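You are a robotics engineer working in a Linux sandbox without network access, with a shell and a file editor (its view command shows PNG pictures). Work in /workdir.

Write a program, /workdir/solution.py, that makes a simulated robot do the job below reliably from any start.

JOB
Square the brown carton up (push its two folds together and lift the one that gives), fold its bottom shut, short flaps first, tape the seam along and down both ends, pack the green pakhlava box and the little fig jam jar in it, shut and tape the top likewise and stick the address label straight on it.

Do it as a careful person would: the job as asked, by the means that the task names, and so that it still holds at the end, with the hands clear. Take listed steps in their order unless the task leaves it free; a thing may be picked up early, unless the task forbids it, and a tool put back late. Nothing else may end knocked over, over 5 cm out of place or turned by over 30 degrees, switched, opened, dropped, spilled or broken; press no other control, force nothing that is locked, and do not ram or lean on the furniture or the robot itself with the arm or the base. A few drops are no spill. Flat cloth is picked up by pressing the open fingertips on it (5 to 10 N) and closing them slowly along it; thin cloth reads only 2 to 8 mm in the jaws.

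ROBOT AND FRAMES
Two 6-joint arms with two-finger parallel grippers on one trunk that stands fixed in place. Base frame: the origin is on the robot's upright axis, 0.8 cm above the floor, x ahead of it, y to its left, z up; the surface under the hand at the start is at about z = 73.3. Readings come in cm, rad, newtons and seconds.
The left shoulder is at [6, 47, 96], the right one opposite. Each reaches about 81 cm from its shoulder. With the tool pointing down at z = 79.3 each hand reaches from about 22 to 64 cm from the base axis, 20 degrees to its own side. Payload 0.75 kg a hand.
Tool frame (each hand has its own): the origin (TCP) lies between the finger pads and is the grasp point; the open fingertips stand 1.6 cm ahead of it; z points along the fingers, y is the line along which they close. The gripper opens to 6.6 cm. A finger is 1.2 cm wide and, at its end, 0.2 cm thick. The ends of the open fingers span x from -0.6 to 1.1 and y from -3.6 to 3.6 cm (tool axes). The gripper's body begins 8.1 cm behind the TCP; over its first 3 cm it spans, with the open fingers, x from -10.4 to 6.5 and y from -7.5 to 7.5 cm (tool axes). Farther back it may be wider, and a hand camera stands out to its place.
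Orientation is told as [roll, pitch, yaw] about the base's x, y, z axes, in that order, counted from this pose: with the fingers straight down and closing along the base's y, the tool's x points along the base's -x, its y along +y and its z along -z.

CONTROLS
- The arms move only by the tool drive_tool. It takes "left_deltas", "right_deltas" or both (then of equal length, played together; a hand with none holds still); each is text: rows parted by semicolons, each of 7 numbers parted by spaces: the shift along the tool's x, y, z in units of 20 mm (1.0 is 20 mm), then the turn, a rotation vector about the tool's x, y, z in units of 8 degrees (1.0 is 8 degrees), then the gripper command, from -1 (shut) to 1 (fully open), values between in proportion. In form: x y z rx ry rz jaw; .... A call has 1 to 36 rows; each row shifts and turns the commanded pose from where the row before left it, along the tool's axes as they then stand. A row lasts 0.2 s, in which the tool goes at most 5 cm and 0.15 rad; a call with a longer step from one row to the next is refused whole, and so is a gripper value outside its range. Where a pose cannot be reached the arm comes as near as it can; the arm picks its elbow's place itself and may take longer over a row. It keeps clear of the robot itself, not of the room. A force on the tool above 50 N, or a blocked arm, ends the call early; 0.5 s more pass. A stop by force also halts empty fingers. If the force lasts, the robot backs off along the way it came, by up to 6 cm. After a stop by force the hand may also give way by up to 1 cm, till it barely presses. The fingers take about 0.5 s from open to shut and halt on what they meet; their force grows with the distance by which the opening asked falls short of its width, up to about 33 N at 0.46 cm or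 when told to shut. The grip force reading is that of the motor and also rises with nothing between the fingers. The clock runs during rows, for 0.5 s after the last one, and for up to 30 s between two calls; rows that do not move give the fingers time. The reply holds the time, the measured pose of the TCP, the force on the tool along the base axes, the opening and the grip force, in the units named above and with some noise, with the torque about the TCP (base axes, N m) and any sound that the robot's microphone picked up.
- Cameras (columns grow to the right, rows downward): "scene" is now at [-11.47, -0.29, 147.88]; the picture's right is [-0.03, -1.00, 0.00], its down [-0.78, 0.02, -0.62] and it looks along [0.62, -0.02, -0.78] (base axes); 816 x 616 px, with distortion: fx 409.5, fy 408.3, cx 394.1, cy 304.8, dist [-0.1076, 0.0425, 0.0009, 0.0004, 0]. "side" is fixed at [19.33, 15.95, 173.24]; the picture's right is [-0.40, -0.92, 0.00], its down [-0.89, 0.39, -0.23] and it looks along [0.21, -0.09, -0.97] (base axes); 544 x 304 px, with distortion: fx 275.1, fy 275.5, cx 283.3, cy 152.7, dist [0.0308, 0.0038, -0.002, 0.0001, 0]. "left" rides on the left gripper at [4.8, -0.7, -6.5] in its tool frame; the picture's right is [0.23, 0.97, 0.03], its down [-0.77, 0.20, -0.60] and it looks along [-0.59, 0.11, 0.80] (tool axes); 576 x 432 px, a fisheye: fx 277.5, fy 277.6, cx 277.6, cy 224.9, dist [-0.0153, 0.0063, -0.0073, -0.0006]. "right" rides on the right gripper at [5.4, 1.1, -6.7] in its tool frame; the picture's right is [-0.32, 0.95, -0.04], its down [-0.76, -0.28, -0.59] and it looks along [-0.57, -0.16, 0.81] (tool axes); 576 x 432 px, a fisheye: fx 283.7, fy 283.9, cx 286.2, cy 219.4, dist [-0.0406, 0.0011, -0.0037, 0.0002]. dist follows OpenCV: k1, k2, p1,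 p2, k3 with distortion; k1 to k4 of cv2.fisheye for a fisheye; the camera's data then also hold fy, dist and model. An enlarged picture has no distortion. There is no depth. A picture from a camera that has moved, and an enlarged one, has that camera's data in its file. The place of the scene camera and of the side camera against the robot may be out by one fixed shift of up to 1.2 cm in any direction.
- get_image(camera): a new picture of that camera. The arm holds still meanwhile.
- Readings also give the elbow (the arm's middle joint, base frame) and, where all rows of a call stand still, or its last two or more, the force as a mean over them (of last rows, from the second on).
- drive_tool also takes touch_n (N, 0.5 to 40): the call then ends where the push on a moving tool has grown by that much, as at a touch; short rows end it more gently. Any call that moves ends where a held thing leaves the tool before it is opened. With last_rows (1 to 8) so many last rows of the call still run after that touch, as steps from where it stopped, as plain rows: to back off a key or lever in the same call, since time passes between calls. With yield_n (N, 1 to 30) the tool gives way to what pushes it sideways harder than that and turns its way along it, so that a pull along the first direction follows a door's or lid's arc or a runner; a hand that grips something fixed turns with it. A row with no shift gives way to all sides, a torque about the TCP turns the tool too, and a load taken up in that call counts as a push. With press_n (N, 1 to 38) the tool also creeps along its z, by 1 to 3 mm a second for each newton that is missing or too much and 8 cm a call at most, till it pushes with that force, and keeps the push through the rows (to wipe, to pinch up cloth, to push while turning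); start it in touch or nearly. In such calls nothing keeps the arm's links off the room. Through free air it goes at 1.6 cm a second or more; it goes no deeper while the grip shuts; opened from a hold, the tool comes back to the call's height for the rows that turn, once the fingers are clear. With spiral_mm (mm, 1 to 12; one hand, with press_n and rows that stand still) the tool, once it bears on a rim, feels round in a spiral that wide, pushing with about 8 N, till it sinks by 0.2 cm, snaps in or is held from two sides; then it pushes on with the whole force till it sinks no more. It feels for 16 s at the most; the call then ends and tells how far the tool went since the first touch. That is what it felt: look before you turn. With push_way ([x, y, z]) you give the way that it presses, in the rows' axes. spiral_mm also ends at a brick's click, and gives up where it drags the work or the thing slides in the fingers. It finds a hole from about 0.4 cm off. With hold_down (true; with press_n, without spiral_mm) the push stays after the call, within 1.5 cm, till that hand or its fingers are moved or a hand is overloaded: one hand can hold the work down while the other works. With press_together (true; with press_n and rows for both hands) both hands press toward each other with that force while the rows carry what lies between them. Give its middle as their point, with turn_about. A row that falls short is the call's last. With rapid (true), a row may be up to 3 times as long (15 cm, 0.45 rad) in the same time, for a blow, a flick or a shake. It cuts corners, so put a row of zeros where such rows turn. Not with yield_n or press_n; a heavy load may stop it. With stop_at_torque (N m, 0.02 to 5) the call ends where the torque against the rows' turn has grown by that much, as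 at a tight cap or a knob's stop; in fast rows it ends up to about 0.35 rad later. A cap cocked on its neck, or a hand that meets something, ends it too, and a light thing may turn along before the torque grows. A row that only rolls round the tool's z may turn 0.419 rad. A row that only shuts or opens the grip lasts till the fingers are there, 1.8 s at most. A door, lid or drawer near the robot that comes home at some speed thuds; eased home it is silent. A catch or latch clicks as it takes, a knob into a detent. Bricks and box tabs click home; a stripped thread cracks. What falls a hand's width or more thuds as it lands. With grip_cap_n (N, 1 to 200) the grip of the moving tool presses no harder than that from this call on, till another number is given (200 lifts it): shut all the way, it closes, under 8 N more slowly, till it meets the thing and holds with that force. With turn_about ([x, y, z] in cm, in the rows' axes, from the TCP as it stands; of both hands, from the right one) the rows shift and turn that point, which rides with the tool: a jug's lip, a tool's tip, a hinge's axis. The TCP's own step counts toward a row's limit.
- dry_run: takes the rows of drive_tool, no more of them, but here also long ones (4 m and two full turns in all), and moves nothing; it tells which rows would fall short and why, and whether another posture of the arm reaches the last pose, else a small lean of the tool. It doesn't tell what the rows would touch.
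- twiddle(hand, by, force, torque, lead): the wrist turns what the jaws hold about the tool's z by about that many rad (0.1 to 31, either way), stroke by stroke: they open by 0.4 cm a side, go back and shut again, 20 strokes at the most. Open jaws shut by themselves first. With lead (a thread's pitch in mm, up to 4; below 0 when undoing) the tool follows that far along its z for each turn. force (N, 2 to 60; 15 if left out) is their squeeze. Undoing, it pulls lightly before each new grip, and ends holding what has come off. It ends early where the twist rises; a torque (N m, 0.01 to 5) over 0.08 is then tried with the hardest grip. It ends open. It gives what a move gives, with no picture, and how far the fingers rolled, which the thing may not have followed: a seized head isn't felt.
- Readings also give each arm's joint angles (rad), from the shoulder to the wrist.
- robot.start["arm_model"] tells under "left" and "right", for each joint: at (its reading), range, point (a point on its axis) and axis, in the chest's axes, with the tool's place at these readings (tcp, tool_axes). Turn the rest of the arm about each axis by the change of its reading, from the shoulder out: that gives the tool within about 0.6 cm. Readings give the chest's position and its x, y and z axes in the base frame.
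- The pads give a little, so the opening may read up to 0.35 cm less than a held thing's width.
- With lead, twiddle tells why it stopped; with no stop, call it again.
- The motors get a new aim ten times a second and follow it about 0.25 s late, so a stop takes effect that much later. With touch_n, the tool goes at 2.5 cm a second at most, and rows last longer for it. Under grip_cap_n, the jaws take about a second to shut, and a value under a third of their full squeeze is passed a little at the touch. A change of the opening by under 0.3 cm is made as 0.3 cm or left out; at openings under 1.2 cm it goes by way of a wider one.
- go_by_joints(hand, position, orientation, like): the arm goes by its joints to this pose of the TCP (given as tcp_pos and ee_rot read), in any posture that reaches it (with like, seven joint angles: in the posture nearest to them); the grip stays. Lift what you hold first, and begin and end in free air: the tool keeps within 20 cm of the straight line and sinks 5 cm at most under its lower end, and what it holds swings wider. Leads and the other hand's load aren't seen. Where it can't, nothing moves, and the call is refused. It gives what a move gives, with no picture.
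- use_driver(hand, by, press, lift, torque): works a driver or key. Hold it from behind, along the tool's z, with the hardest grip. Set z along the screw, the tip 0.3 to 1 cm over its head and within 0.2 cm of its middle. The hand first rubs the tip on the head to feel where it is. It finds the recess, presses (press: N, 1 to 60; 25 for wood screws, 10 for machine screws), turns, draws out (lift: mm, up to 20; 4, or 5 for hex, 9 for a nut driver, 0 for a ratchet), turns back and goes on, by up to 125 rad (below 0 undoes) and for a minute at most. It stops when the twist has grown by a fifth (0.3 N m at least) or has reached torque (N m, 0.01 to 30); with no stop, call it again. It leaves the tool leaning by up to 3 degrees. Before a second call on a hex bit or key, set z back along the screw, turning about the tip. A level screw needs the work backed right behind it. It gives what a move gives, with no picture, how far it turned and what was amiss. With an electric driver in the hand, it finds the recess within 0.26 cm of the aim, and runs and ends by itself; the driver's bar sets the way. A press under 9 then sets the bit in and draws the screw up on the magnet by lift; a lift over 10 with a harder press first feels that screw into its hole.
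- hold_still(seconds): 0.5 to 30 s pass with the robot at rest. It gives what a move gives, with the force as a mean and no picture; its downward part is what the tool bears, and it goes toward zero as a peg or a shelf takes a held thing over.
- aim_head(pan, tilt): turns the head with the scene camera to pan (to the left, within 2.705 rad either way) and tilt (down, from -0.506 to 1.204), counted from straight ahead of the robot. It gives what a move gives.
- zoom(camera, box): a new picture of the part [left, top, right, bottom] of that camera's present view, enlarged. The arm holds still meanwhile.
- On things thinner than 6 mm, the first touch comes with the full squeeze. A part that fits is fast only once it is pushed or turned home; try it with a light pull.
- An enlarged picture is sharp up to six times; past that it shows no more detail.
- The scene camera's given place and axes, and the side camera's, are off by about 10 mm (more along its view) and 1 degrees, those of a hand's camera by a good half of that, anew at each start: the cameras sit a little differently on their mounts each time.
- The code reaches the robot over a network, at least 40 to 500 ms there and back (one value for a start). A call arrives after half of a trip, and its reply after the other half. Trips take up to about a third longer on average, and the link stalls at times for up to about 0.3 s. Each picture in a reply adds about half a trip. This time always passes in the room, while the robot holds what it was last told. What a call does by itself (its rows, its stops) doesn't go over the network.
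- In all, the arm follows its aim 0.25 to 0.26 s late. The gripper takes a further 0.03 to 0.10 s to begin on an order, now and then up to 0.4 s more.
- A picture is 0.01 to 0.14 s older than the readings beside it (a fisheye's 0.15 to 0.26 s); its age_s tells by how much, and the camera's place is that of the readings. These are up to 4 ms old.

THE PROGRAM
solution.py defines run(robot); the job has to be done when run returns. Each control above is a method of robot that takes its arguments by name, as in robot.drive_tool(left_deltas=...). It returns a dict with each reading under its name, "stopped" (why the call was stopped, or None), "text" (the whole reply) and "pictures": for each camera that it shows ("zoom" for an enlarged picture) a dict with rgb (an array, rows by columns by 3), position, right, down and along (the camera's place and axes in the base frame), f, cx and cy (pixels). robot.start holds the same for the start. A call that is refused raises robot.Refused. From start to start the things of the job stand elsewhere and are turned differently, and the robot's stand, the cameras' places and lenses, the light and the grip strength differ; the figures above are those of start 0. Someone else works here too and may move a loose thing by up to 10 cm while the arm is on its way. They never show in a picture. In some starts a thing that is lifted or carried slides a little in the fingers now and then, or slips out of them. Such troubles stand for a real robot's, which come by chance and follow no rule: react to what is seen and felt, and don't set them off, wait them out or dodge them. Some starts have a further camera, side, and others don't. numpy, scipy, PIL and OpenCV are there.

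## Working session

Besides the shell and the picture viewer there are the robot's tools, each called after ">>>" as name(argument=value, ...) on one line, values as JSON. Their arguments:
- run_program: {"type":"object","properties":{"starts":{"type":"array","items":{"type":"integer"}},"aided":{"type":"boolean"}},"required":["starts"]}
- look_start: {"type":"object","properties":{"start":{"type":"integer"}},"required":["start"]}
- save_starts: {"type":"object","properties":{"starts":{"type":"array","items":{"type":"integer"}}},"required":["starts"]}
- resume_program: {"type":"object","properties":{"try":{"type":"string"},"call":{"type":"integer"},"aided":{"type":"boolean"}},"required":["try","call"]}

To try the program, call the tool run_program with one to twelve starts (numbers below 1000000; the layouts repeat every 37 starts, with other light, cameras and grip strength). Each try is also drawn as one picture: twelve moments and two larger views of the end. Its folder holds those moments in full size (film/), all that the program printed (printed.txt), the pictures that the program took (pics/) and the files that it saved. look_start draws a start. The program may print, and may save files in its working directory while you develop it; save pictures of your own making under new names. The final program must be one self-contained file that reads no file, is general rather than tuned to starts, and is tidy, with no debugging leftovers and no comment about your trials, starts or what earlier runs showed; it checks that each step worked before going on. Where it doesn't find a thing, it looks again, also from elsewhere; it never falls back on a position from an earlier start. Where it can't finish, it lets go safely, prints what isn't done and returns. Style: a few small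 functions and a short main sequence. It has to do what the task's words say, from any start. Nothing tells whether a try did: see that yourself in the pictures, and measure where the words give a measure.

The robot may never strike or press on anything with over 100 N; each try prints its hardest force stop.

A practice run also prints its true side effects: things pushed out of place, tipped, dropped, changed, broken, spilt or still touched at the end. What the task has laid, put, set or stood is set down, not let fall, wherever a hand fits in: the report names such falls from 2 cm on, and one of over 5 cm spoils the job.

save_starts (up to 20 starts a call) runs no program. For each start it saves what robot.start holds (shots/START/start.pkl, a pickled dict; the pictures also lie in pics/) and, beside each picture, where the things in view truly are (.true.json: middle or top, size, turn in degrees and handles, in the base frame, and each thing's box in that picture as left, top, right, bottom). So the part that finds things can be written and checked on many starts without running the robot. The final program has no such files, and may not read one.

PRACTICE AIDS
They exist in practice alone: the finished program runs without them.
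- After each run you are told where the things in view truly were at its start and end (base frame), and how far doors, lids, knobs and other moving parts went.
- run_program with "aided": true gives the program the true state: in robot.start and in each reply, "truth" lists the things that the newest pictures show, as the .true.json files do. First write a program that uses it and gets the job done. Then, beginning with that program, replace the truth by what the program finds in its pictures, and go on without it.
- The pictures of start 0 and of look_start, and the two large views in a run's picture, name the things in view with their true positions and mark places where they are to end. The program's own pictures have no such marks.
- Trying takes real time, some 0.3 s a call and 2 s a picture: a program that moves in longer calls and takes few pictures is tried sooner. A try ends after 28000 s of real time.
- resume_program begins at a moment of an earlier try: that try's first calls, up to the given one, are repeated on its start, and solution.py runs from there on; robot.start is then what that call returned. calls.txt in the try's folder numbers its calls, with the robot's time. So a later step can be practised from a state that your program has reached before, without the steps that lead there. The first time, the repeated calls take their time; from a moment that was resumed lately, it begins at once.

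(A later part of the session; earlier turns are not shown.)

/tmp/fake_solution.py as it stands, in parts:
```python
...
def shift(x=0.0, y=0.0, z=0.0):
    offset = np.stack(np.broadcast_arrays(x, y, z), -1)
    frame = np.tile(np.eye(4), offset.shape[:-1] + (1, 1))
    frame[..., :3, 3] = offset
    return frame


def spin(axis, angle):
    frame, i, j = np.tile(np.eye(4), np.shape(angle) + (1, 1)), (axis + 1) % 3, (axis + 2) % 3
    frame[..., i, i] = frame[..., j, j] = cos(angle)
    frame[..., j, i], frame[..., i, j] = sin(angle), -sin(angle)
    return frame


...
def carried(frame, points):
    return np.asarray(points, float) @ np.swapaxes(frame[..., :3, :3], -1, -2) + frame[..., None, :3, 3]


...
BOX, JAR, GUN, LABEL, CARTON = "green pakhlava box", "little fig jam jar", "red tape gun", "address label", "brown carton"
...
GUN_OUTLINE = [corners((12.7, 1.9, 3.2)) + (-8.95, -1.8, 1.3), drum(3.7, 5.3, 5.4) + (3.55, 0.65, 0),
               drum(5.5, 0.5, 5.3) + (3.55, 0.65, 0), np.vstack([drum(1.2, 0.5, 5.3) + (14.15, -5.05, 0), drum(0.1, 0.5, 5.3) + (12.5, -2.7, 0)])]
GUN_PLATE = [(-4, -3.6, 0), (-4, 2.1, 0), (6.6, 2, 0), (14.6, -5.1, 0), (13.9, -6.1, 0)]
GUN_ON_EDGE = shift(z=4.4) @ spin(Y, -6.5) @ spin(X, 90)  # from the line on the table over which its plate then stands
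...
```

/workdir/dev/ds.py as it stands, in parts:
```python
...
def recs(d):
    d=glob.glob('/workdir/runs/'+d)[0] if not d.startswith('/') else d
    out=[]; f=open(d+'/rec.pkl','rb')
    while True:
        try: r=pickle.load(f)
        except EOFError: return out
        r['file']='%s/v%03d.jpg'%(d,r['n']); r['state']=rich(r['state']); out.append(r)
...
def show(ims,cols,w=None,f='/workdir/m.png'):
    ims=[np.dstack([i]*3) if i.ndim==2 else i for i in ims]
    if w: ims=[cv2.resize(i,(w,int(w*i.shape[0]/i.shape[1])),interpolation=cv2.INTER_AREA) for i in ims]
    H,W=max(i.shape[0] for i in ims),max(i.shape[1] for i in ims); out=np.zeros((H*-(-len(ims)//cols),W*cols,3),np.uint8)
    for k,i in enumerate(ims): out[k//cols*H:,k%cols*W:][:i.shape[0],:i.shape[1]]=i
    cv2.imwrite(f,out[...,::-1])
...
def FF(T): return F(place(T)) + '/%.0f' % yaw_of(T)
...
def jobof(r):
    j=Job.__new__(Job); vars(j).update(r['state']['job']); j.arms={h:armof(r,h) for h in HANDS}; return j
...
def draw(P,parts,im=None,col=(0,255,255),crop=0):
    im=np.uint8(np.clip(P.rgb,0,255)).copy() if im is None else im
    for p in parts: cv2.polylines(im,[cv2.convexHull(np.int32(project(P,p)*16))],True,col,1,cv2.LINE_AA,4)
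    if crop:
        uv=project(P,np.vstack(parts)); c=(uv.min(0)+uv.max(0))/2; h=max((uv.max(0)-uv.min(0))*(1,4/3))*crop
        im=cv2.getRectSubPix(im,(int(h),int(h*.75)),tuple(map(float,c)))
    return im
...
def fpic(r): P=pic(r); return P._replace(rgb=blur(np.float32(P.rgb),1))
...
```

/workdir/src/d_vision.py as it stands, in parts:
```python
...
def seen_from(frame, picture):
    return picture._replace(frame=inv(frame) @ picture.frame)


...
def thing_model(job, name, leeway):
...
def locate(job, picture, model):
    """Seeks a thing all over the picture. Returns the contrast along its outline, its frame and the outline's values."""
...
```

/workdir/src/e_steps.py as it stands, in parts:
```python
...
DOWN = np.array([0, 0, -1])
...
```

```bash
cd /workdir && ls runs/123_start134 | grep -v '^at_' | tr '\n' ' ' | cut -c1-3000; cat dev/ds.py; cat src/z_dev.py
```

```text
calls.txt film film.png log.txt pics printed.txt rec.pkl solution.py v036.jpg v037.jpg v038.jpg v040.jpg v041.jpg v042.jpg v054.jpg v055.jpg v056.jpg v057.jpg v058.jpg v059.jpg v061.jpg v069.jpg v070.jpg v071.jpg v073.jpg v100.jpg v101.jpg v103.jpg v109.jpg v110.jpg v111.jpg v112.jpg v114.jpg v125.jpg v127.jpg v129.jpg v139.jpg v141.jpg v143.jpg v151.jpg v153.jpg v155.jpg v165.jpg v166.jpg v169.jpg v173.jpg v176.jpg v177.jpg v179.jpg v183.jpg v185.jpg v188.jpg v192.jpg v195.jpg v197.jpg v206.jpg v207.jpg v211.jpg v219.jpg v223.jpg v226.jpg v233.jpg v235.jpg v240.jpg v241.jpg v243.jpg v248.jpg v249.jpg v251.jpg v258.jpg v259.jpg v260.jpg v262.jpg v266.jpg v270.jpg v271.jpg v273.jpg v277.jpg v279.jpg v282.jpg v286.jpg v289.jpg v292.jpg v304.jpg v307.jpg v314.jpg v316.jpg v321.jpg v322.jpg v324.jpg v329.jpg v336.jpg v338.jpg v345.jpg v351.jpg v353.jpg v354.jpg v356.jpg v358.jpg v360.jpg v362.jpg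 v364.jpg v366.jpg v377.jpg v382.jpg v383.jpg v384.jpg v386.jpg v390.jpg v392.jpg v393.jpg v395.jpg v399.jpg v401.jpg v404.jpg v408.jpg v411.jpg v413.jpg v423.jpg v425.jpg v428.jpg v429.jpg v432.jpg v438.jpg v439.jpg v440.jpg v442.jpg v448.jpg v449.jpg v450.jpg v452.jpg v454.jpg v456.jpg v457.jpg v459.jpg v468.jpg v470.jpg v472.jpg v476.jpg v478.jpg v483.jpg v484.jpg v485.jpg v487.jpg v488.jpg v492.jpg v494.jpg v499.jpg v500.jpg v501.jpg v503.jpg v505.jpg v508.jpg v509.jpg v510.jpg v512.jpg v523.jpg v525.jpg v527.jpg v537.jpg v539.jpg v541.jpg v549.jpg v551.jpg v553.jpg v563.jpg v564.jpg v566.jpg v570.jpg v572.jpg v573.jpg v575.jpg v579.jpg v581.jpg v584.jpg v588.jpg v591.jpg v593.jpg v603.jpg v605.jpg v608.jpg v609.jpg v611.jpg v615.jpg v616.jpg v618.jpg v624.jpg v626.jpg v630.jpg v632.jpg 
"""dataset helpers"""
import glob,pickle,sys,os
exec(''.join(open(f).read() for f in sorted(glob.glob('/workdir/src/[a-y]_*.py'))))
np.set_printoptions(precision=2,suppress=True,linewidth=200)
def rich(v):
    if isinstance(v, tuple) and len(v) == 2 and isinstance(v[0], str): return Load(*rich(v[1]))
    if isinstance(v, tuple) and len(v) == 3 and isinstance(v[0], str): return Block(*v[1:])
    if isinstance(v, dict): return {k: rich(x) for k, x in v.items()}
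    if isinstance(v, list): return [rich(x) for x in v]
    return v
def recs(d):
    d=glob.glob('/workdir/runs/'+d)[0] if not d.startswith('/') else d
    out=[]; f=open(d+'/rec.pkl','rb')
    while True:
        try: r=pickle.load(f)
        except EOFError: return out
        r['file']='%s/v%03d.jpg'%(d,r['n']); r['state']=rich(r['state']); out.append(r)
def pic(r): return Picture(cv2.imread(r['file'])[...,::-1].copy(),camera_frame(r['pic'])@r['state']['job']['mount'],r['pic']['f'],(r['pic']['cx'],r['pic']['cy']),r.get('grey',0))
def rectify(c,frame,w,h,res):
    i,j=np.meshgrid(np.arange(int(w*res)),np.arange(int(h*res)))
    uv=project(c,carried(frame,np.stack([i/res-w/2,h/2-j/res,0*i],-1))).astype(np.float32)
    return cv2.remap(np.ascontiguousarray(c.rgb),uv[...,0],uv[...,1],cv2.INTER_CUBIC)
def show(ims,cols,w=None,f='/workdir/m.png'):
    ims=[np.dstack([i]*3) if i.ndim==2 else i for i in ims]
    if w: ims=[cv2.resize(i,(w,int(w*i.shape[0]/i.shape[1])),interpolation=cv2.INTER_AREA) for i in ims]
    H,W=max(i.shape[0] for i in ims),max(i.shape[1] for i in ims); out=np.zeros((H*-(-len(ims)//cols),W*cols,3),np.uint8)
    for k,i in enumerate(ims): out[k//cols*H:,k%cols*W:][:i.shape[0],:i.shape[1]]=i
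    cv2.imwrite(f,out[...,::-1])
def F(v, n=1): return ','.join('%.*f' % (n, x) for x in v)
def FF(T): return F(place(T)) + '/%.0f' % yaw_of(T)
def armof(r,h):
    a=Arm.__new__(Arm); vars(a).update(r['state']['arms'][h]); return a
def jobof(r):
    j=Job.__new__(Job); vars(j).update(r['state']['job']); j.arms={h:armof(r,h) for h in HANDS}; return j
def true_state(r):
    """frame, angle, flaps of the carton in a record"""
    T=r['truth']; J=r['state']['job']; c=T[CARTON]; st=J['stance']; yaw=wrap(c['yaw']+70,180)-70
    th=([t['now'] for n,t in T.items() if n.endswith(('left wall','right wall'))]+[180-t['now'] for n,t in T.items() if n.endswith('back wall')]+[88])[0]
    fl=J['flaps'].copy()
    for e,en,order in((0,'bottom',('left','right','back','front')),(1,'top',('left','right','front','back'))):
        for i,s in enumerate(order):
            t=T.get(f'brown carton {s} {en} flap')
            if t: fl[e,i]=t['now']
    return spot(*c['centre'][:2],r['table'],yaw)@shift(7.5*cos(th),{2:7.7,4:-7.7}.get(st,0)),th,fl
def allrecs(*pats):
    for p in pats:
        for d in sorted(glob.glob('/workdir/runs/'+p)):
            R=recs(d); z=[r['truth'][CARTON]['foot_top_z'][0] for r in R if r['kind']=='wide' and CARTON in r['truth']][0]
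            for r in R: r['table']=z; r['run']=d.split('/')[-1].replace('start','')
            yield R
def cyl(r,z0,z1): return np.array([(r*cos(a),r*sin(a),z) for a in range(0,360,20) for z in(z0,z1)])
def draw(P,parts,im=None,col=(0,255,255),crop=0):
    im=np.uint8(np.clip(P.rgb,0,255)).copy() if im is None else im
    for p in parts: cv2.polylines(im,[cv2.convexHull(np.int32(project(P,p)*16))],True,col,1,cv2.LINE_AA,4)
    if crop:
        uv=project(P,np.vstack(parts)); c=(uv.min(0)+uv.max(0))/2; h=max((uv.max(0)-uv.min(0))*(1,4/3))*crop
        im=cv2.getRectSubPix(im,(int(h),int(h*.75)),tuple(map(float,c)))
    return im
def prep(R):
    w=[r for r in R if r['kind']=='wide'][1]; P=pic(w); t=rectify(P,spot(50,-5,74,-90),110,34,2).reshape(-1,3); grey=np.float32(np.median(t[t.min(1)>np.median(t.min(1))],0))
    for r in R: r['grey']=grey
    P=fpic(w); t=tints(P); s=np.float32(np.where(t[...,2]>-.45,1,-1))
    x,yaw=best_fit(s,lambda x,yaw: silhouette(P,[np.vstack([carried(spot(26+x,-5,w['table'],yaw),[(0,-45,0),(0,45,0)]),[(50,-50,74),(50,40,74)]])]),[10,10])
    for r in R: r['edge']=spot(26+x,-5,w['table'],yaw)
def fpic(r): P=pic(r); return P._replace(rgb=blur(np.float32(P.rgb),1))
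def vjob(r):
    j=jobof(r); j.edge=r['edge']; j.table=r['table']; return j


# ======================= DEV HOOK =======================
import pickle, traceback, time
np.set_printoptions(precision=1, suppress=True, linewidth=200)
_LOG = open('log.txt', 'w'); _REC = open('rec.pkl', 'wb'); _N = [CALL0, 0.0, '']
NAMES = 'ready survey aside room square t1 bshort bfar bnear blong btape t2 t3 slide spread box jar back tshort tfar tnear tlong ttape label lay press'.split()
def log(*a): print(*a, file=_LOG, flush=True)
def F(v, n=1): return ','.join('%.*f' % (n, x) for x in v)
def FF(T): return F(place(T)) + '/%.0f' % yaw_of(T)
class Spy:
    def __init__(s, r): s.r = r; s.start = r.start; s.Refused = r.Refused; s.truth = {}
    def __getattr__(s, name):
        def f(**k):
            r = getattr(s.r, name)(**k); _N[0] += 1; _N[1] = r.get('clock', _N[1]); s.last = r
            if r.get('pictures') and name == 'zoom': s.truth = {t['name']: t for t in r.get('truth', [])}; s.pic = r['pictures']['zoom']; s.cam = k['camera']
            return r
        return f
_call = Arms.call
def call(self, control, **k):
    try: _call(self, control, **k)
    finally:
        r = self.robot.last
        who = [f for f in traceback.extract_stack() if f.name not in ('call', 'spy', 'play', 'glide', 'move', 'run', '<lambda>', 'wait', 'attempt', 'sweep')][-1]
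        hs = [h for h in HANDS if h + '_deltas' in k or k.get('hand') == h]
        extra = [l for l in r['text'].split('\n') if not l.startswith(('clock', 'left_', 'right_', 'left joints', 'right joints', 'chest', 'head', 'stops so'))]
        log('  .', _N[0], '%s:%d' % (who.name, who.lineno), *['%s e=%s r%.0f F=%s w%.1f' % (h[0], F(place(self[h].at - self[h].pose)), norm(difference(self[h].at, self[h].pose)[3:]), F(r.get(h + '_ft_force', []), 0), self[h].opening) for h in hs], *([] if FAKE else extra))
        a = self[RIGHT]
        if who.name == 'roll': log('    roller', F(place(inv(JOB.rim) @ a.at @ a.nose)), 'q', F(a.measured, 0))
        if who.name == 'open_to': log('    chord', '%.2f' % norm(place(a.at @ shift(y=-a.opening / 2) - self[LEFT].at @ shift(-0.5))))
        if _N[2] in OPT.get('trace', '').split(','):
            look_at(JOB, CARTON); record(JOB, 'trace')
            if CARTON in JOB.robot.truth: log('     ', _N[0], FF(inv(JOB.carton) @ true_carton(JOB)), true_text(JOB))
Arms.call = call
def true_carton(job):
    T = job.robot.truth; c = T.get(CARTON)
    if not c: return None
    st = job.stance; yaw = wrap(c['yaw'] + 70, 180) - 70
    th = [t['now'] for n, t in T.items() if n.endswith(('left wall', 'right wall'))] + [180 - t['now'] for n, t in T.items() if n.endswith('back wall')] + [88]
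    return spot(*c['centre'][:2], job.table, yaw) @ shift(7.5 * cos(th[0]), {2: 7.7, 4: -7.7}.get(st, 0))
def true_text(job):
    T = job.robot.truth; c = T.get(CARTON)
    if not c: return ''
    dz = c['centre'][2] - job.table - [.2, .2, 12.7, 15.6, 5.3][job.stance]; dt = c.get('tilt', 0) - [0, 0, 90, 180, 90][job.stance]
    return ('dz%.1f tilt %s ' % (dz, dt) if abs(dz) > .55 or abs(dt) > 1 else '') + ' '.join(sorted(''.join(w[0] for w in n.split()[2:4])[::-1] + '=%d' % t['now'] for n, t in T.items() if abs(t.get('now', 0)) > 2.5 and 'back wall' not in n))
def record(job, kind, **extra):
    if FAKE: return
    cv2.imwrite('v%03d.jpg' % _N[0], np.ascontiguousarray(job.robot.pic['rgb'][..., ::-1]), [cv2.IMWRITE_JPEG_QUALITY, 96, cv2.IMWRITE_JPEG_SAMPLING_FACTOR, cv2.IMWRITE_JPEG_SAMPLING_FACTOR_444])
    pickle.dump(dict(n=_N[0], kind=kind, cam=job.robot.cam, step=_N[2], pic={k: v for k, v in job.robot.pic.items() if k != 'rgb'}, truth=job.robot.truth, state=snapshot(job), **extra), _REC); _REC.flush()
def plain(v):
    if isinstance(v, Block): return ('B', v.frame, v.size)
    if isinstance(v, Load): return ('L', [plain(x) for x in v])
    if isinstance(v, dict): return {k: plain(x) for k, x in v.items() if k != 'rgb'}
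    if isinstance(v, list): return [plain(x) for x in v]
    return v
def rich(v):
    if isinstance(v, tuple) and len(v) == 2 and isinstance(v[0], str): return Load(*rich(v[1]))
    if isinstance(v, tuple) and len(v) == 3 and isinstance(v[0], str): return Block(*v[1:])
    if isinstance(v, dict): return {k: rich(x) for k, x in v.items()}
    if isinstance(v, list): return [rich(x) for x in v]
    return v
def snapshot(job): return plain(dict(job={k: v for k, v in vars(job).items() if k not in ('robot', 'arms')}, arms={h: vars(a) for h, a in job.arms.items()}))
def wrapped(name, after):
    inner = globals()[name]
    def f(*a):
        out = inner(*a)
        try: after(out, *a)
        except Exception as e: log('hook error', name, repr(e))
        return out
    globals()[name] = f
def _located(out, job, picture, model):
    q, f, v = out; record(job, model.name, frame=picture.frame, grey=picture.grey, result=out); t = job.robot.truth.get(model.name)
    T = None if not t else true_carton(job) if model.name == CARTON else spot(*t['centre'], t['yaw'])
    log(' ', _N[0], 'SEE', model.name.split()[-1], job.robot.cam[0], 'q%.2f' % q, FF(f), 'd', FF(inv(model.frame) @ f), 'v', F(v[:1] if model.name == CARTON else v * 100, 0), *(['err', F(place(f - T)[:2]) + '/%.1f' % wrap(yaw_of(f) - yaw_of(T), 180), true_text(job) if model.name == CARTON else ''] if t else []))
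wrapped('locate', _located)
def _gun(out, job, *_):
    a = job.arms[RIGHT]; record(job, 'held ' + GUN); t = job.robot.truth.get(GUN); log('  gun: grip', F(place(a.load.grip)), 'dip %.0f' % atan(-a.load.grip[2, 2], a.load.grip[0, 2]), 'true', t and F(carried(inv(a.at @ inv(a.load.grip)), [t['centre']])[0] - (0, 0, 2.9)))
wrapped('find_gun_in_hand', _gun)
def _tape(out, picture, xs, zs):
    c = [np.log(np.median(colours_at(picture, xs, y + np.linspace(-0.8, 0.8, 9), zs), 0) + 4) for y in (-4.8, 0, 4.8)]; d = c[1] - (c[0] + c[2]) / 2
    if np.size(xs) == 1 and zs[1] > -2: record(JOB, 'tape', frame=JOB.rim @ picture.frame)
    if not out or abs(np.mean(xs)) > 9: log('  TAPE %.0f' % np.mean(xs), '%.2f' % (d @ (2, -1, 0)), F(d * 100, 0), out)
wrapped('shows_tape', _tape)
def _packed(out, job, name): record(job, 'packed ' + name); log('  PACKED', out)
wrapped('is_packed', _packed)
wrapped('feeder_is_bare', lambda out, job: (record(job, 'bare'), log('  BARE', _N[0], out)))
wrapped('calibrate', lambda out, job: log('CAL cam', F(difference(job.mount, np.eye(4)), 2), *[F(a.zeros, 2) for a in job.arms.values()]))
wrapped('choose_spots', lambda out, job: log('  work', FF(job.work_spot), 'pack', FF(job.pack_spot), 'edge', FF(job.edge), 'table %.2f' % job.table, *[F(job.things[n].size) for n in (BOX, JAR)]))
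wrapped('roomiest', lambda i, *rooms: log('  rooms', traceback.extract_stack()[-3].name, i, F(np.array(rooms)[:, i])))
wrapped('best_fit', lambda out, signs, shape, spans: spans == [4, 4, 30] and log('  LABEL', F(out), '%.2f' % np.average(signs, weights=shape(*out))))
_back = back_off
def back_off(job):
    import sys
    log('RETRY', sys.exc_info()[1]); _back(job)
if FAKE:
    def find(job, name, leeway=0):
        look_at(job, name)
        if name == CARTON:
            if _N[2] == 'survey': job.carton = true_carton(job)
            return job.carton
        if _N[2] == 'survey':
            t = job.robot.truth[name]; job.things[name] = Block(spot(*t['centre'][:2], job.table + 7.5 * (name == LABEL), t['yaw']), np.array(t['size']) * ((.83, .83, 1) if name == JAR else 1))
        return job.things[name].frame
    def find_table(job): look(job, (45, 0, 74), 9); job.table = job.robot.truth[CARTON]['foot_top_z'][0]; job.edge = spot(np.clip(place(true_carton(job))[0] - 13, 21, 31.5), -5, job.table, 0)
    def see_fingertips(picture, arm, reach): return [(t, project(picture, place(arm.at @ shift(*t)))) for t in np.array([(0, 3, 0), (0, -3, 0)])]
    def touch_down(job, hand, pose, height): job.arms.move(hand, pose)
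    def find_gun_in_hand(job, *_): job.arms[RIGHT].load = job.arms[RIGHT].load._replace(grip=aim(-2.9, -1.75, 1, 0, 41, 180))
    def confirm_flaps(job, which, angle): job.upper_flaps[which] = angle
    def find_gun_on_edge(job): return None
    def roller_beside_seam(job): return 0
    def is_packed(job, name): job.park(); return True
    def is_spread(job): job.park(); return True
    find_stance = check_label = shows_tape = feeder_is_bare = lambda *a: True
def run(robot):
    global JOB
    spy = Spy(robot)
    if RESUME: spy.start = spy.hold_still(seconds=0.5)
    JOB = job = Job(spy); first = 0
    if RESUME:
        s = rich(pickle.loads(RESUME)); vars(job).update(s['job']); first = NAMES.index(FROM)
        job.lens['rgb'] = np.zeros((616, 816, 3), np.uint8)
        for h in HANDS: vars(job.arms[h]).update(s['arms'][h]); job.arms[h].read(spy.start)
    try:
        for name, (_, *step) in list(zip(NAMES, STEPS, strict=True))[first:]:
            _N[2] = name; log('STEP', name, _N[0], 't=%.0f' % _N[1]); pickle.dump((_N[0], snapshot(job)), open('at_%s.pkl' % name, 'wb'))
            if name == UNTIL: break
            attempt(job, *step)
        log('DONE', _N[0], 't=%.0f' % _N[1])
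    except Exception as e:
        log('FAILED', _N[2], repr(e), [(f.name, f.lineno) for f in traceback.extract_tb(e.__traceback__)[1:]])
        if isinstance(e, Trouble): give_up(job)
    if not FAKE and job.carton is not None:
        look_at(job, CARTON); record(job, 'end')
```

```bash
cd /workdir && sed -n 296,445p src/e_steps.py
```

```text
            trim -= 0.7 * (place(arms[RIGHT].at - arms[RIGHT].pose)[Z] + trim)
        squeezed, opened = open_to([7], [15], 1.5), open_to([15, 25], [15, 15], 3)
        if not 0.35 < squeezed - opened < 1.8 or opened < 34.5:
            open_to([2], [8], 6)
            raise Trouble("the carton did not open")
    else:  # the fold is up already: one finger presses it down to where the other meets it
        floor, angle = {LEFT: contact(LEFT), RIGHT: contact(LEFT) + 0.3 * DOWN}, min(0.85 * job.angle, 58)
        onto_fold = {RIGHT: Way(above(at_lifted_fold(floor[LEFT][X] + np.array([2.7, -0.6]), angle, 84), 4))}
        job.travel(onto_fold)
        arms.glide(onto_fold, speed=4)
    angles = np.linspace(angle, 60, 5)
    open_to(angles, np.interp(angles, [25, 37, 60], [15, 8, 3]), 6)
    open_to([62, 66, 80, 92, POISED], [3, 3, 3, 2, 1.5], 6)
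    lag = sum(k * place(arms[hand].pose - arms[hand].at) @ flat[:3, X] for hand, k in SIDES.items())
    open_to([POISED + 4 * np.clip(lag, -0.5, 1.2)], 1.5, 3)
    job.carton, job.angle = flat @ shift(contact(LEFT)[X] + END + 0.3), 90


def bend_past_square(job):
    """The left hand holds the carton up while the right one moves from the fold onto it, to lean it the other way."""
    arms, tube = job.arms, job.carton
    arms.move(LEFT, tube @ [*at_fold(1, [-END - 2, -END - 6], [4.5, 19], 38), *above(on_tube(1, POISED), 3)],
              push=np.outer([0, 0, 0, 14], DOWN), speed=12)
    arms.move(RIGHT, [arms[RIGHT].at @ shift(z=-5), *tube @ above(on_tube(-1, POISED), 3)], AJAR + 1.5, np.outer([0, 0, 5], DOWN))
    arms.glide({LEFT: Way(arms[LEFT].pose @ shift(z=[0, 0, -9]), push=np.outer([10, 4, 0], DOWN)), RIGHT: Way(arms[RIGHT].pose, push=14 * DOWN)})
    arms.move(RIGHT, tube @ on_tube(-1, [112, 124, 135]), push=np.outer([12, 9, 6], DOWN), speed=6)
    arms.wait(15)
    arms.move(RIGHT, tube @ on_tube(-1, [124, 112, 100, 90]), speed=4)
    rise(job, 0, RIGHT, back=8)


def square_up(job):
    find(job, CARTON)
    if job.angle < 25:
        draw_nearer(job)
    if job.angle < 76:
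        open_carton(job)
        bend_past_square(job)
        find(job, CARTON)
    if job.angle < 76:
        raise Trouble("the carton did not stay square")


def tumble(job, quarters):
    """Lifts the carton by its end walls, turns it over by a quarter, or not at all, and sets it down on the work spot."""
    def clamp(frames, turned, gap, force):
        return {hand: Way(frames @ shift(0, -k * skew * sin(turned), -k * skew * cos(turned))
                          @ at_end_wall(k, yaw_of(frames), turned + rolled[hand], gap), 0, k * force * frames[..., :3, X])
                for hand, k in SIDES.items()}

    def best_roll(hand):
        rolls, ends = np.arange(-15, 46, 15), np.array([job.carton @ shift(*before), goal])
        poses = ends @ at_end_wall(SIDES[hand], yaw_of(ends), rolls[:, None] + turned[[0, -1]], 2.5)
        return rolls[roomiest(room(hand, shift()[None], poses, [PLATFORM]) - job.failures,
                              room(hand, shift()[None], poses, job.blocks(*job.things)), 3 - abs(rolls) / 30)]

    arms = job.arms
    skew, offset = (0.6, 0) if job.stance == BOTTOM_NEAR else (0, 2.45)  # a skew grip keeps an open tube square
    before, after = (place(shift(z=MIDDLE_HEIGHT[stance]) @ spin(X, -90 * stance) @ shift(z=offset))
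                     for stance in (job.stance, job.stance + quarters))
    parts = np.linspace(0, 1, 7)
    turned, goal = 90 * quarters * parts, job.work_spot @ shift(z=after[Z] - 1)
    rolled = {hand: best_roll(hand) for hand in HANDS}
    close_in(job, CARTON, lambda carton: clamp(carton @ shift(*before) @ shift(z=[5, 5, 5]), turned[::3], 3, 0))
    start = job.carton @ shift(*before)
    arms.glide(clamp(start, 0, 2, 0), speed=10)
    arms.glide(clamp(start @ shift(z=[0, 0]), 0, np.array([0.3, 0]), np.array([[0], [10]])), speed=4)
    swing = np.array([moved(start, part * difference(goal, start)) for part in parts])
    place(swing)[:, Z] = job.table + before[Z] * cos(turned) + after[Z] * sin(turned) + 2
    arms.glide(clamp(swing, turned, 0, 10), speed=5)
    arms.glide(clamp(goal, turned[-1], 0, 10), speed=4)
    arms.glide(clamp(goal @ shift(z=[0.3, 6]), turned[-1], np.array([2, 3]), 0), speed=7)
    job.carton, job.stance = job.work_spot @ shift(0, -after[Y]), job.stance + quarters


def turn_to(job, stance):
    if job.failures:
        find_stance(job, stance - 1, stance)
    if job.stance != stance:
        tumble(job, 1)
        find_stance(job, stance - 1, stance)
    if job.stance != stance:
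        raise Trouble("the carton did not turn over")


def fetch_back(job):
    """Carries the carton back to the work spot if it has been moved off it."""
    offset = difference(find(job, CARTON), job.work_spot)
    if norm(offset[:3]) > 5.5 or norm(offset[3:]) > 16:
        tumble(job, 0)


def fold_short_flaps(job):
    """Both hands push at once, so that the carton stays put, and so far off the middle as squares it."""
    def at_flap(k, angles):
        return shift(y=k * (job.angle - 92) / 7) @ at_short_flap(k, np.array(angles))

    arms = job.arms
    fetch_back(job)
    close_in(job, CARTON, lambda _: pair(job.rim, lambda k: above(at_flap(k, [-25, 50, 110]), 4), AJAR))
    rim = job.rim
    arms.glide(pair(rim, lambda k: [shift(z=1) @ at_flap(k, -20), at_flap(k, -5)]))
    arms.insist(pair(rim, lambda k: at_flap(k, [12, 30, 50, 70, 90, 112, 112])))
    arms.wait(6)
    arms.glide(pair(rim, lambda k: [*at_flap(k, [85, 50]), shift(-3 * k, 0, 7) @ at_flap(k, 45)]))
    confirm_flaps(job, SHORT_FLAPS, 70)


def crease_long_flap(job, k):
    """The left hand turns a long flap in by its edge; for the first, the right hand holds the short flaps down."""
    def to_flap(_):
        ways = {LEFT: Way(job.rim @ pinching_long_flap(k, [rest, rest, 35, 75], [6, 0, 0, 0]), 5)}
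        return {RIGHT: Way(job.rim @ on_short_flaps(np.interp(rest, [-15, 0], [0, 1.2])), WIDE_OPEN), **ways} if k > 0 else ways

    def let_go(angle):
        arms.move(LEFT, rim @ pinching_long_flap(k, angle, [0, 0, 0, 7]), [0, 2, 2, 2])

    arms, index = job.arms, 2 if k > 0 else 3
    rest = job.upper_flaps[index]
    if job.failures and k > 0:
        fold_short_flaps(job)
    ways, rim = close_in(job, CARTON, to_flap), job.rim
    if k > 0:
        arms.glide({RIGHT: ways[RIGHT]}, speed=7)
    arms.move(LEFT, ways[LEFT].poses[:2])
    arms.grip(LEFT, 0)
    arms.move(LEFT, rim @ pinching_long_flap(k, np.linspace(rest, 35, 6)), speed=4)
    jammed = norm(difference(arms[LEFT].pose, arms[LEFT].at)[3:]) > 4
    if jammed:
        let_go(rest)
    if k > 0:
        arms.move(RIGHT, ways[RIGHT].poses[1::-1])
    if jammed:
        raise Trouble("a long flap jammed on the short ones")
    arms.move(LEFT, rim @ pinching_long_flap(k, [45, 55, 65, 75]), speed=4)
    arms.wait(4)
    arms.move(LEFT, rim @ pinching_long_flap(k, 60))
    let_go(45)
    job.angle, job.upper_flaps[SHORT_FLAPS] = 90, 88
    confirm_flaps(job, index, 40)


def shut_long_flaps(job):
    """Presses both long flaps flat at once."""
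    arms = job.arms
    close_in(job, CARTON, lambda _: pair(job.rim, lambda k: above(at_long_flap(k, np.array([15, 90])), 3), 0))
    rim = job.rim
    arms.glide(pair(rim, lambda k: at_long_flap(k, 20)))
    arms.insist(pair(rim, lambda k: at_long_flap(k, np.array([45, 60, 75, 88, 88]))))
    arms.wait(6)
```

```bash
cd /workdir && cat > /tmp/a.py <<'E'
import sys; sys.path.insert(0,'/workdir/dev')
from ds import *
R=recs('123_start134')
for r in R:
    if 195<=r['n']<=345 and GUN in r['truth']:
        t=r['truth'][GUN]; print(r['n'],r['kind'],r['cam'],{k:t[k] for k in t if k in('centre','yaw','tilt','foot_top_z')}, ('%.2f'%r['result'][0],FF(r['result'][1])) if 'result' in r else '')
ims=[cv2.imread('/workdir/runs/123_start134/v%03d.jpg'%n)[...,::-1] for n in (206,207)]
show(ims,2,700)
E
python3 /tmp/a.py | cut -c1-200 | head -50
```

```text
195 peek scene {'centre': [27.2, 5.1, 100.9], 'yaw': -57.0, 'tilt': 90, 'foot_top_z': [89.1, 112.6]} 
197 peek scene {'centre': [27.2, 5.1, 98.3], 'yaw': -57.0, 'tilt': 90, 'foot_top_z': [86.5, 110.0]} 
206 red tape gun scene {'centre': [51.3, -65.9, 77.0], 'yaw': 59.0, 'tilt': 176, 'foot_top_z': [73.0, 81.0]} ('0.69', '46.1,-63.0,74.4/64')
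206 red tape gun scene {'centre': [51.3, -65.9, 77.0], 'yaw': 59.0, 'tilt': 176, 'foot_top_z': [73.0, 81.0]} ('0.42', '42.3,-64.6,74.4/83')
207 red tape gun scene {'centre': [51.3, -65.9, 77.0], 'yaw': 59.0, 'tilt': 176, 'foot_top_z': [73.0, 81.0]} ('0.68', '46.2,-62.9,74.4/64')
211 red tape gun scene {'centre': [51.3, -65.9, 77.0], 'yaw': 59.0, 'tilt': 176, 'foot_top_z': [73.0, 81.0]} ('0.68', '46.3,-63.0,74.4/63')
219 red tape gun scene {'centre': [52.2, -64.9, 77.0], 'yaw': 50.0, 'tilt': 176, 'foot_top_z': [73.0, 81.0]} ('0.56', '47.4,-61.3,74.4/55')
223 red tape gun scene {'centre': [51.8, -64.6, 77.0], 'yaw': 50.0, 'tilt': 174, 'foot_top_z': [72.8, 81.2]} ('0.79', '47.3,-61.2,74.4/55')
233 red tape gun scene {'centre': [51.8, -64.4, 77.0], 'yaw': 60.0, 'tilt': 176, 'foot_top_z': [73.0, 81.0]} ('0.71', '46.8,-61.5,74.4/64')
235 red tape gun scene {'centre': [51.8, -64.4, 77.0], 'yaw': 60.0, 'tilt': 176, 'foot_top_z': [73.0, 81.0]} ('0.70', '46.8,-61.5,74.4/63')
240 red tape gun scene {'centre': [53.1, -64.5, 77.0], 'yaw': 59.0, 'tilt': 174, 'foot_top_z': [72.8, 81.2]} ('0.72', '48.2,-61.7,74.4/63')
240 red tape gun scene {'centre': [53.1, -64.5, 77.0], 'yaw': 59.0, 'tilt': 174, 'foot_top_z': [72.8, 81.2]} ('0.48', '52.0,-64.3,74.4/44')
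241 red tape gun scene {'centre': [52.9, -64.5, 77.0], 'yaw': 59.0, 'tilt': 174, 'foot_top_z': [72.8, 81.2]} ('0.71', '48.0,-61.6,74.4/63')
243 red tape gun scene {'centre': [52.8, -64.4, 77.0], 'yaw': 59.0, 'tilt': 175, 'foot_top_z': [72.8, 81.2]} ('0.70', '47.8,-61.5,74.4/63')
248 red tape gun scene {'centre': [54.1, -64.8, 77.0], 'yaw': 58.0, 'tilt': 175, 'foot_top_z': [72.9, 81.1]} ('0.71', '48.9,-61.7,74.4/63')
248 red tape gun scene {'centre': [54.1, -64.8, 77.0], 'yaw': 58.0, 'tilt': 175, 'foot_top_z': [72.9, 81.1]} ('0.63', '44.8,-80.4,74.4/-128')
249 red tape gun scene {'centre': [53.9, -64.7, 77.0], 'yaw': 57.0, 'tilt': 174, 'foot_top_z': [72.8, 81.2]} ('0.76', '49.1,-61.8,74.4/62')
251 red tape gun scene {'centre': [53.8, -64.7, 77.0], 'yaw': 57.0, 'tilt': 176, 'foot_top_z': [72.9, 81.1]} ('0.72', '48.7,-61.5,74.4/62')
258 brown carton scene {'centre': [54.6, -64.7, 77.0], 'yaw': 56.0, 'tilt': 176, 'foot_top_z': [73.0, 81.0]} ('1.53', '39.8,-13.6,74.4/-55')
259 red tape gun scene {'centre': [54.5, -64.7, 77.0], 'yaw': 56.0, 'tilt': 176, 'foot_top_z': [73.0, 81.1]} ('0.79', '49.6,-61.5,74.4/61')
259 red tape gun scene {'centre': [54.5, -64.7, 77.0], 'yaw': 56.0, 'tilt': 176, 'foot_top_z': [73.0, 81.1]} ('0.58', '45.3,-80.3,74.4/-127')
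260 red tape gun scene {'centre': [54.3, -64.5, 77.0], 'yaw': 55.0, 'tilt': 174, 'foot_top_z': [72.8, 81.2]} ('0.77', '49.4,-61.4,74.4/60')
262 red tape gun scene {'centre': [54.1, -64.5, 77.0], 'yaw': 55.0, 'tilt': 175, 'foot_top_z': [72.8, 81.2]} ('0.79', '49.2,-61.4,74.4/60')
266 brown carton scene {'centre': [55.5, -63.6, 77.0], 'yaw': 44.0, 'tilt': 176, 'foot_top_z': [73.0, 81.0]} ('1.52', '39.8,-13.5,74.4/-55')
304 red tape gun scene {'centre': [57.1, -64.2, 77.0], 'yaw': 47.0, 'tilt': 175, 'foot_top_z': [72.8, 81.2]} ('0.76', '52.3,-60.4,74.4/53')
307 red tape gun scene {'centre': [56.9, -64.1, 77.0], 'yaw': 47.0, 'tilt': 174, 'foot_top_z': [72.8, 81.2]} ('0.78', '52.3,-60.5,74.4/52')
307 red tape gun scene {'centre': [56.9, -64.1, 77.0], 'yaw': 47.0, 'tilt': 174, 'foot_top_z': [72.8, 81.2]} ('0.84', '44.4,-77.8,74.4/-144')
314 red tape gun scene {'centre': [57.6, -64.8, 77.0], 'yaw': 55.0, 'tilt': 176, 'foot_top_z': [73.0, 81.0]} ('0.78', '52.5,-61.6,74.4/61')
316 red tape gun scene {'centre': [57.6, -64.8, 77.0], 'yaw': 55.0, 'tilt': 176, 'foot_top_z': [73.0, 81.0]} ('0.78', '52.4,-61.5,74.4/60')
321 red tape gun scene {'centre': [57.2, -64.3, 77.0], 'yaw': 47.0, 'tilt': 176, 'foot_top_z': [73.0, 81.0]} ('0.76', '52.2,-60.3,74.4/54')
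321 red tape gun scene {'centre': [57.2, -64.3, 77.0], 'yaw': 47.0, 'tilt': 176, 'foot_top_z': [73.0, 81.0]} ('0.51', '55.8,-63.6,74.4/32')
322 red tape gun scene {'centre': [57.1, -64.3, 77.0], 'yaw': 47.0, 'tilt': 176, 'foot_top_z': [73.0, 81.0]} ('0.77', '52.1,-60.3,74.4/53')
324 red tape gun scene {'centre': [56.9, -64.2, 77.0], 'yaw': 47.0, 'tilt': 176, 'foot_top_z': [73.0, 81.0]} ('0.76', '52.0,-60.2,74.4/53')
329 red tape gun scene {'centre': [56.5, -63.2, 77.0], 'yaw': 40.0, 'tilt': 176, 'foot_top_z': [73.0, 81.0]} ('0.73', '52.1,-59.0,74.4/46')
329 red tape gun scene {'centre': [56.5, -63.2, 77.0], 'yaw': 40.0, 'tilt': 176, 'foot_top_z': [73.0, 81.0]} ('0.82', '42.0,-74.8,74.4/-152')
336 red tape gun scene {'centre': [57.6, -65.3, 77.0], 'yaw': 31.0, 'tilt': 176, 'foot_top_z': [73.0, 81.1]} ('0.80', '40.9,-73.6,74.4/-151')
338 red tape gun scene {'centre': [57.6, -65.3, 77.0], 'yaw': 31.0, 'tilt': 176, 'foot_top_z': [73.0, 81.1]} ('0.75', '40.9,-73.5,74.4/-152')
345 red tape gun scene {'centre': [57.4, -73.9, 77.0], 'yaw': -55.0, 'tilt': 174, 'foot_top_z': [72.8, 81.2]} ('0.60', '46.9,-60.0,74.4/124')
345 red tape gun scene {'centre': [57.4, -73.9, 77.0], 'yaw': -55.0, 'tilt': 174, 'foot_top_z': [72.8, 81.2]} ('0.65', '47.8,-62.6,74.4/121')
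```

View /workdir/m.png

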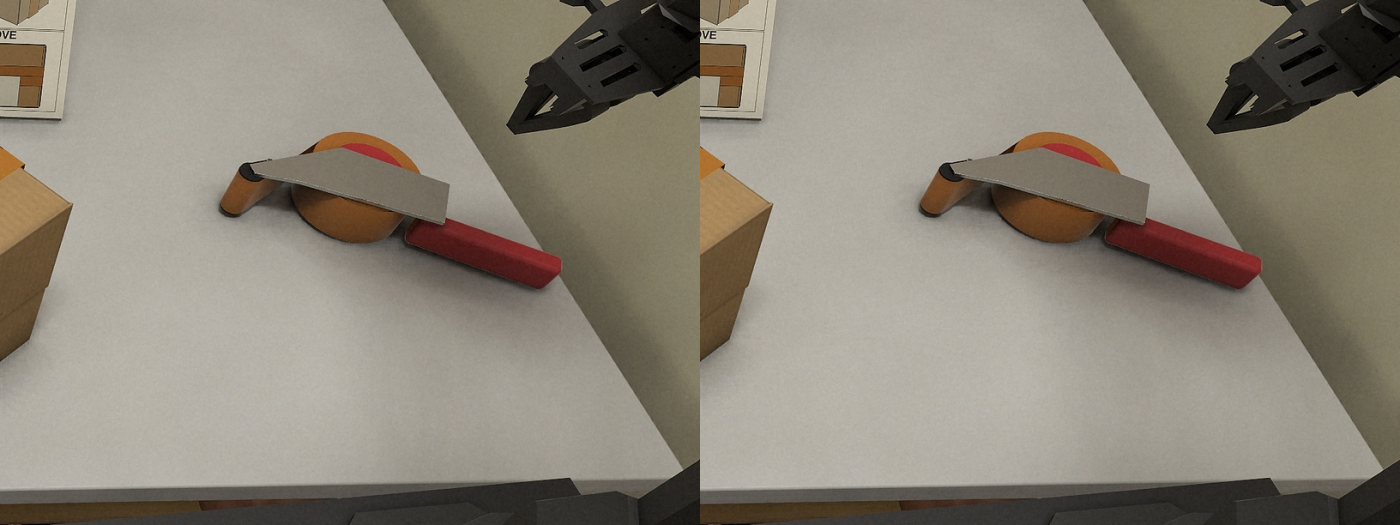

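```bash
cd /workdir && cat > /tmp/a.py <<'E'
import sys; sys.path.insert(0,'/workdir/dev')
from ds import *
n=0
for d in sorted(glob.glob('/workdir/runs/*_start*')):
    if not os.path.exists(d+'/rec.pkl'): continue
    try: R=recs(d)
    except Exception as e: continue
    n+=1; seen=[]
    for r in R:
        t=r['truth'].get(GUN)
        if t and t['centre'][2]<82 and t.get('tilt',0)>8 and r['kind']==GUN:
            k=round(t['tilt']/20)
            if k not in seen: seen.append(k); print(d.split('/')[-1],r['n'],r['step'],t['centre'],t['yaw'],t['tilt'],t['foot_top_z'],'q%.2f'%r['result'][0])
print(n)
E
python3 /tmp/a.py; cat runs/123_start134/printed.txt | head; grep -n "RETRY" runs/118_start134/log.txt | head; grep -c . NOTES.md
```

```text
110_start23 184 btape [43.9, -61.7, 78.8] 39.0 90 [70.9, 86.8] q0.31
111_start23 185 btape [43.9, -61.7, 78.8] 39.0 90 [70.9, 86.8] q0.30
112_start75 178 btape [95.9, -57.6, 76.5] -131.0 176 [72.4, 80.5] q0.69
118_start134 234 btape [61.4, -62.2, 77.0] 164.0 176 [73.0, 81.0] q0.33
123_start134 206 btape [51.3, -65.9, 77.0] 59.0 176 [73.0, 81.0] q0.69
191
223:RETRY the tape does not run down both ends
246:RETRY stopped in row 11 (right hand): the held thing left the tool; the commanded pose is now the measured one
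262:RETRY the red tape gun is not to be seen
274:RETRY the red tape gun is not to be seen
286:RETRY the red tape gun is not to be seen
117
```

```bash
cd /workdir && cp -r src src_123
cat > /tmp/a.py <<'E'
import sys; sys.path.insert(0,'/workdir/dev')
from ds import *
OVER=shift(z=5.55)@spin(Y,-4)@spin(X,180)
def parts(lie): 
    h,b,p=(carried(lie, part) for part in (GUN_OUTLINE[0], GUN_OUTLINE[1] - (0, 0, 5), GUN_PLATE)); return [h,b],[p]
ims=[]
for d,ns in (('123_start134',(206,304,336,345)),('118_start134',range(230,250)),('110_start23',range(184,190)),('112_start75',range(178,182)),('123_start156',range(100,260)),('122_start*',range(0,1))):
    last=0
    for r in recs(d):
        if r['kind']==GUN and r['n'] in ns and r['n']!=last:
            last=r['n']; j=jobof(r); P=fpic(r)._replace(frame=r['frame'],grey=r['grey']); m=thing_model(j,GUN,0); t=r['truth'].get(GUN)
            res=[locate(j,P,m)]+[locate(j,P,m._replace(outline=lambda *_: parts(l))) for l in (GUN_ON_EDGE,OVER)]
            k=np.argmax([x[0] for x in res])
            print(d,r['n'],r['cam'],t and (t['centre'],t['yaw'],t.get('tilt',0)),['%.2f'%x[0] for x in res],k,FF(res[k][1]),flush=True)
            if t and t.get('tilt',0)>150: a,b=parts(OVER); ims.append(draw(seen_from(res[2][1],P),a+b,crop=1.4))
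show(ims,4,350)
E
python3 /tmp/a.py
```

```text
123_start134 206 scene ([51.3, -65.9, 77.0], 59.0, 176) ['0.68', '0.43', '1.29'] 2 50.8,-66.4,74.4/59
123_start134 304 scene ([57.1, -64.2, 77.0], 47.0, 175) ['0.76', '0.81', '1.40'] 2 56.7,-64.7,74.4/47
123_start134 336 scene ([57.6, -65.3, 77.0], 31.0, 176) ['0.80', '0.87', '1.43'] 2 57.1,-65.8,74.4/30
123_start134 345 scene ([57.4, -73.9, 77.0], -55.0, 174) ['0.55', '0.65', '1.36'] 2 56.7,-74.5,74.4/-56
118_start134 234 scene ([61.4, -62.2, 77.0], 164.0, 176) ['0.33', '0.29', '1.18'] 2 61.2,-62.6,74.4/163
118_start134 236 right ([61.3, -62.6, 77.0], 163.0, 174) ['0.16', '0.32', '1.11'] 2 60.0,-62.0,74.4/164
118_start134 240 scene ([61.4, -62.8, 77.0], 163.0, 176) ['0.22', '0.32', '1.54'] 2 61.1,-63.3,74.4/163
118_start134 242 scene ([61.4, -63.0, 77.0], 163.0, 176) ['0.33', '0.29', '1.25'] 2 61.2,-63.4,74.4/162
118_start134 244 right ([61.4, -63.2, 77.0], 162.0, 176) ['-0.26', '0.29', '1.13'] 2 60.4,-62.5,74.4/163
118_start134 248 scene ([61.4, -63.5, 77.0], 162.0, 176) ['0.21', '0.34', '1.53'] 2 61.2,-64.0,74.4/162
110_start23 184 scene ([43.9, -61.7, 78.8], 39.0, 90) ['0.31', '1.40', '0.59'] 1 41.9,-60.0,74.4/38
112_start75 178 scene ([95.9, -57.6, 76.5], -131.0, 176) ['0.70', '0.71', '1.32'] 2 95.0,-56.7,73.8/-132
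123_start156 166 scene ([43.1, -53.7, 77.6], 53.0, 0) ['1.22', '0.61', '0.83'] 0 43.5,-52.9,74.8/54
123_start156 168 scene ([43.1, -53.7, 77.6], 53.0, 0) ['1.23', '0.63', '0.82'] 0 43.5,-52.9,74.8/54
123_start156 207 scene ([43.1, -53.7, 77.6], 54.0, 0) ['1.23', '0.66', '0.80'] 0 43.5,-53.0,74.8/55
123_start156 216 scene ([43.1, -53.7, 77.6], 54.0, 0) ['1.24', '0.67', '0.85'] 0 43.5,-53.0,74.8/55
123_start156 217 scene ([43.1, -53.7, 77.6], 54.0, 0) ['1.24', '0.67', '0.84'] 0 43.5,-53.0,74.8/55
123_start156 219 scene ([43.1, -53.7, 77.6], 54.0, 0) ['1.22', '0.70', '0.81'] 0 43.5,-53.0,74.8/55
123_start156 255 scene ([43.4, -53.6, 77.6], 54.0, 0) ['1.22', '0.72', '0.81'] 0 43.8,-52.8,74.8/55
```

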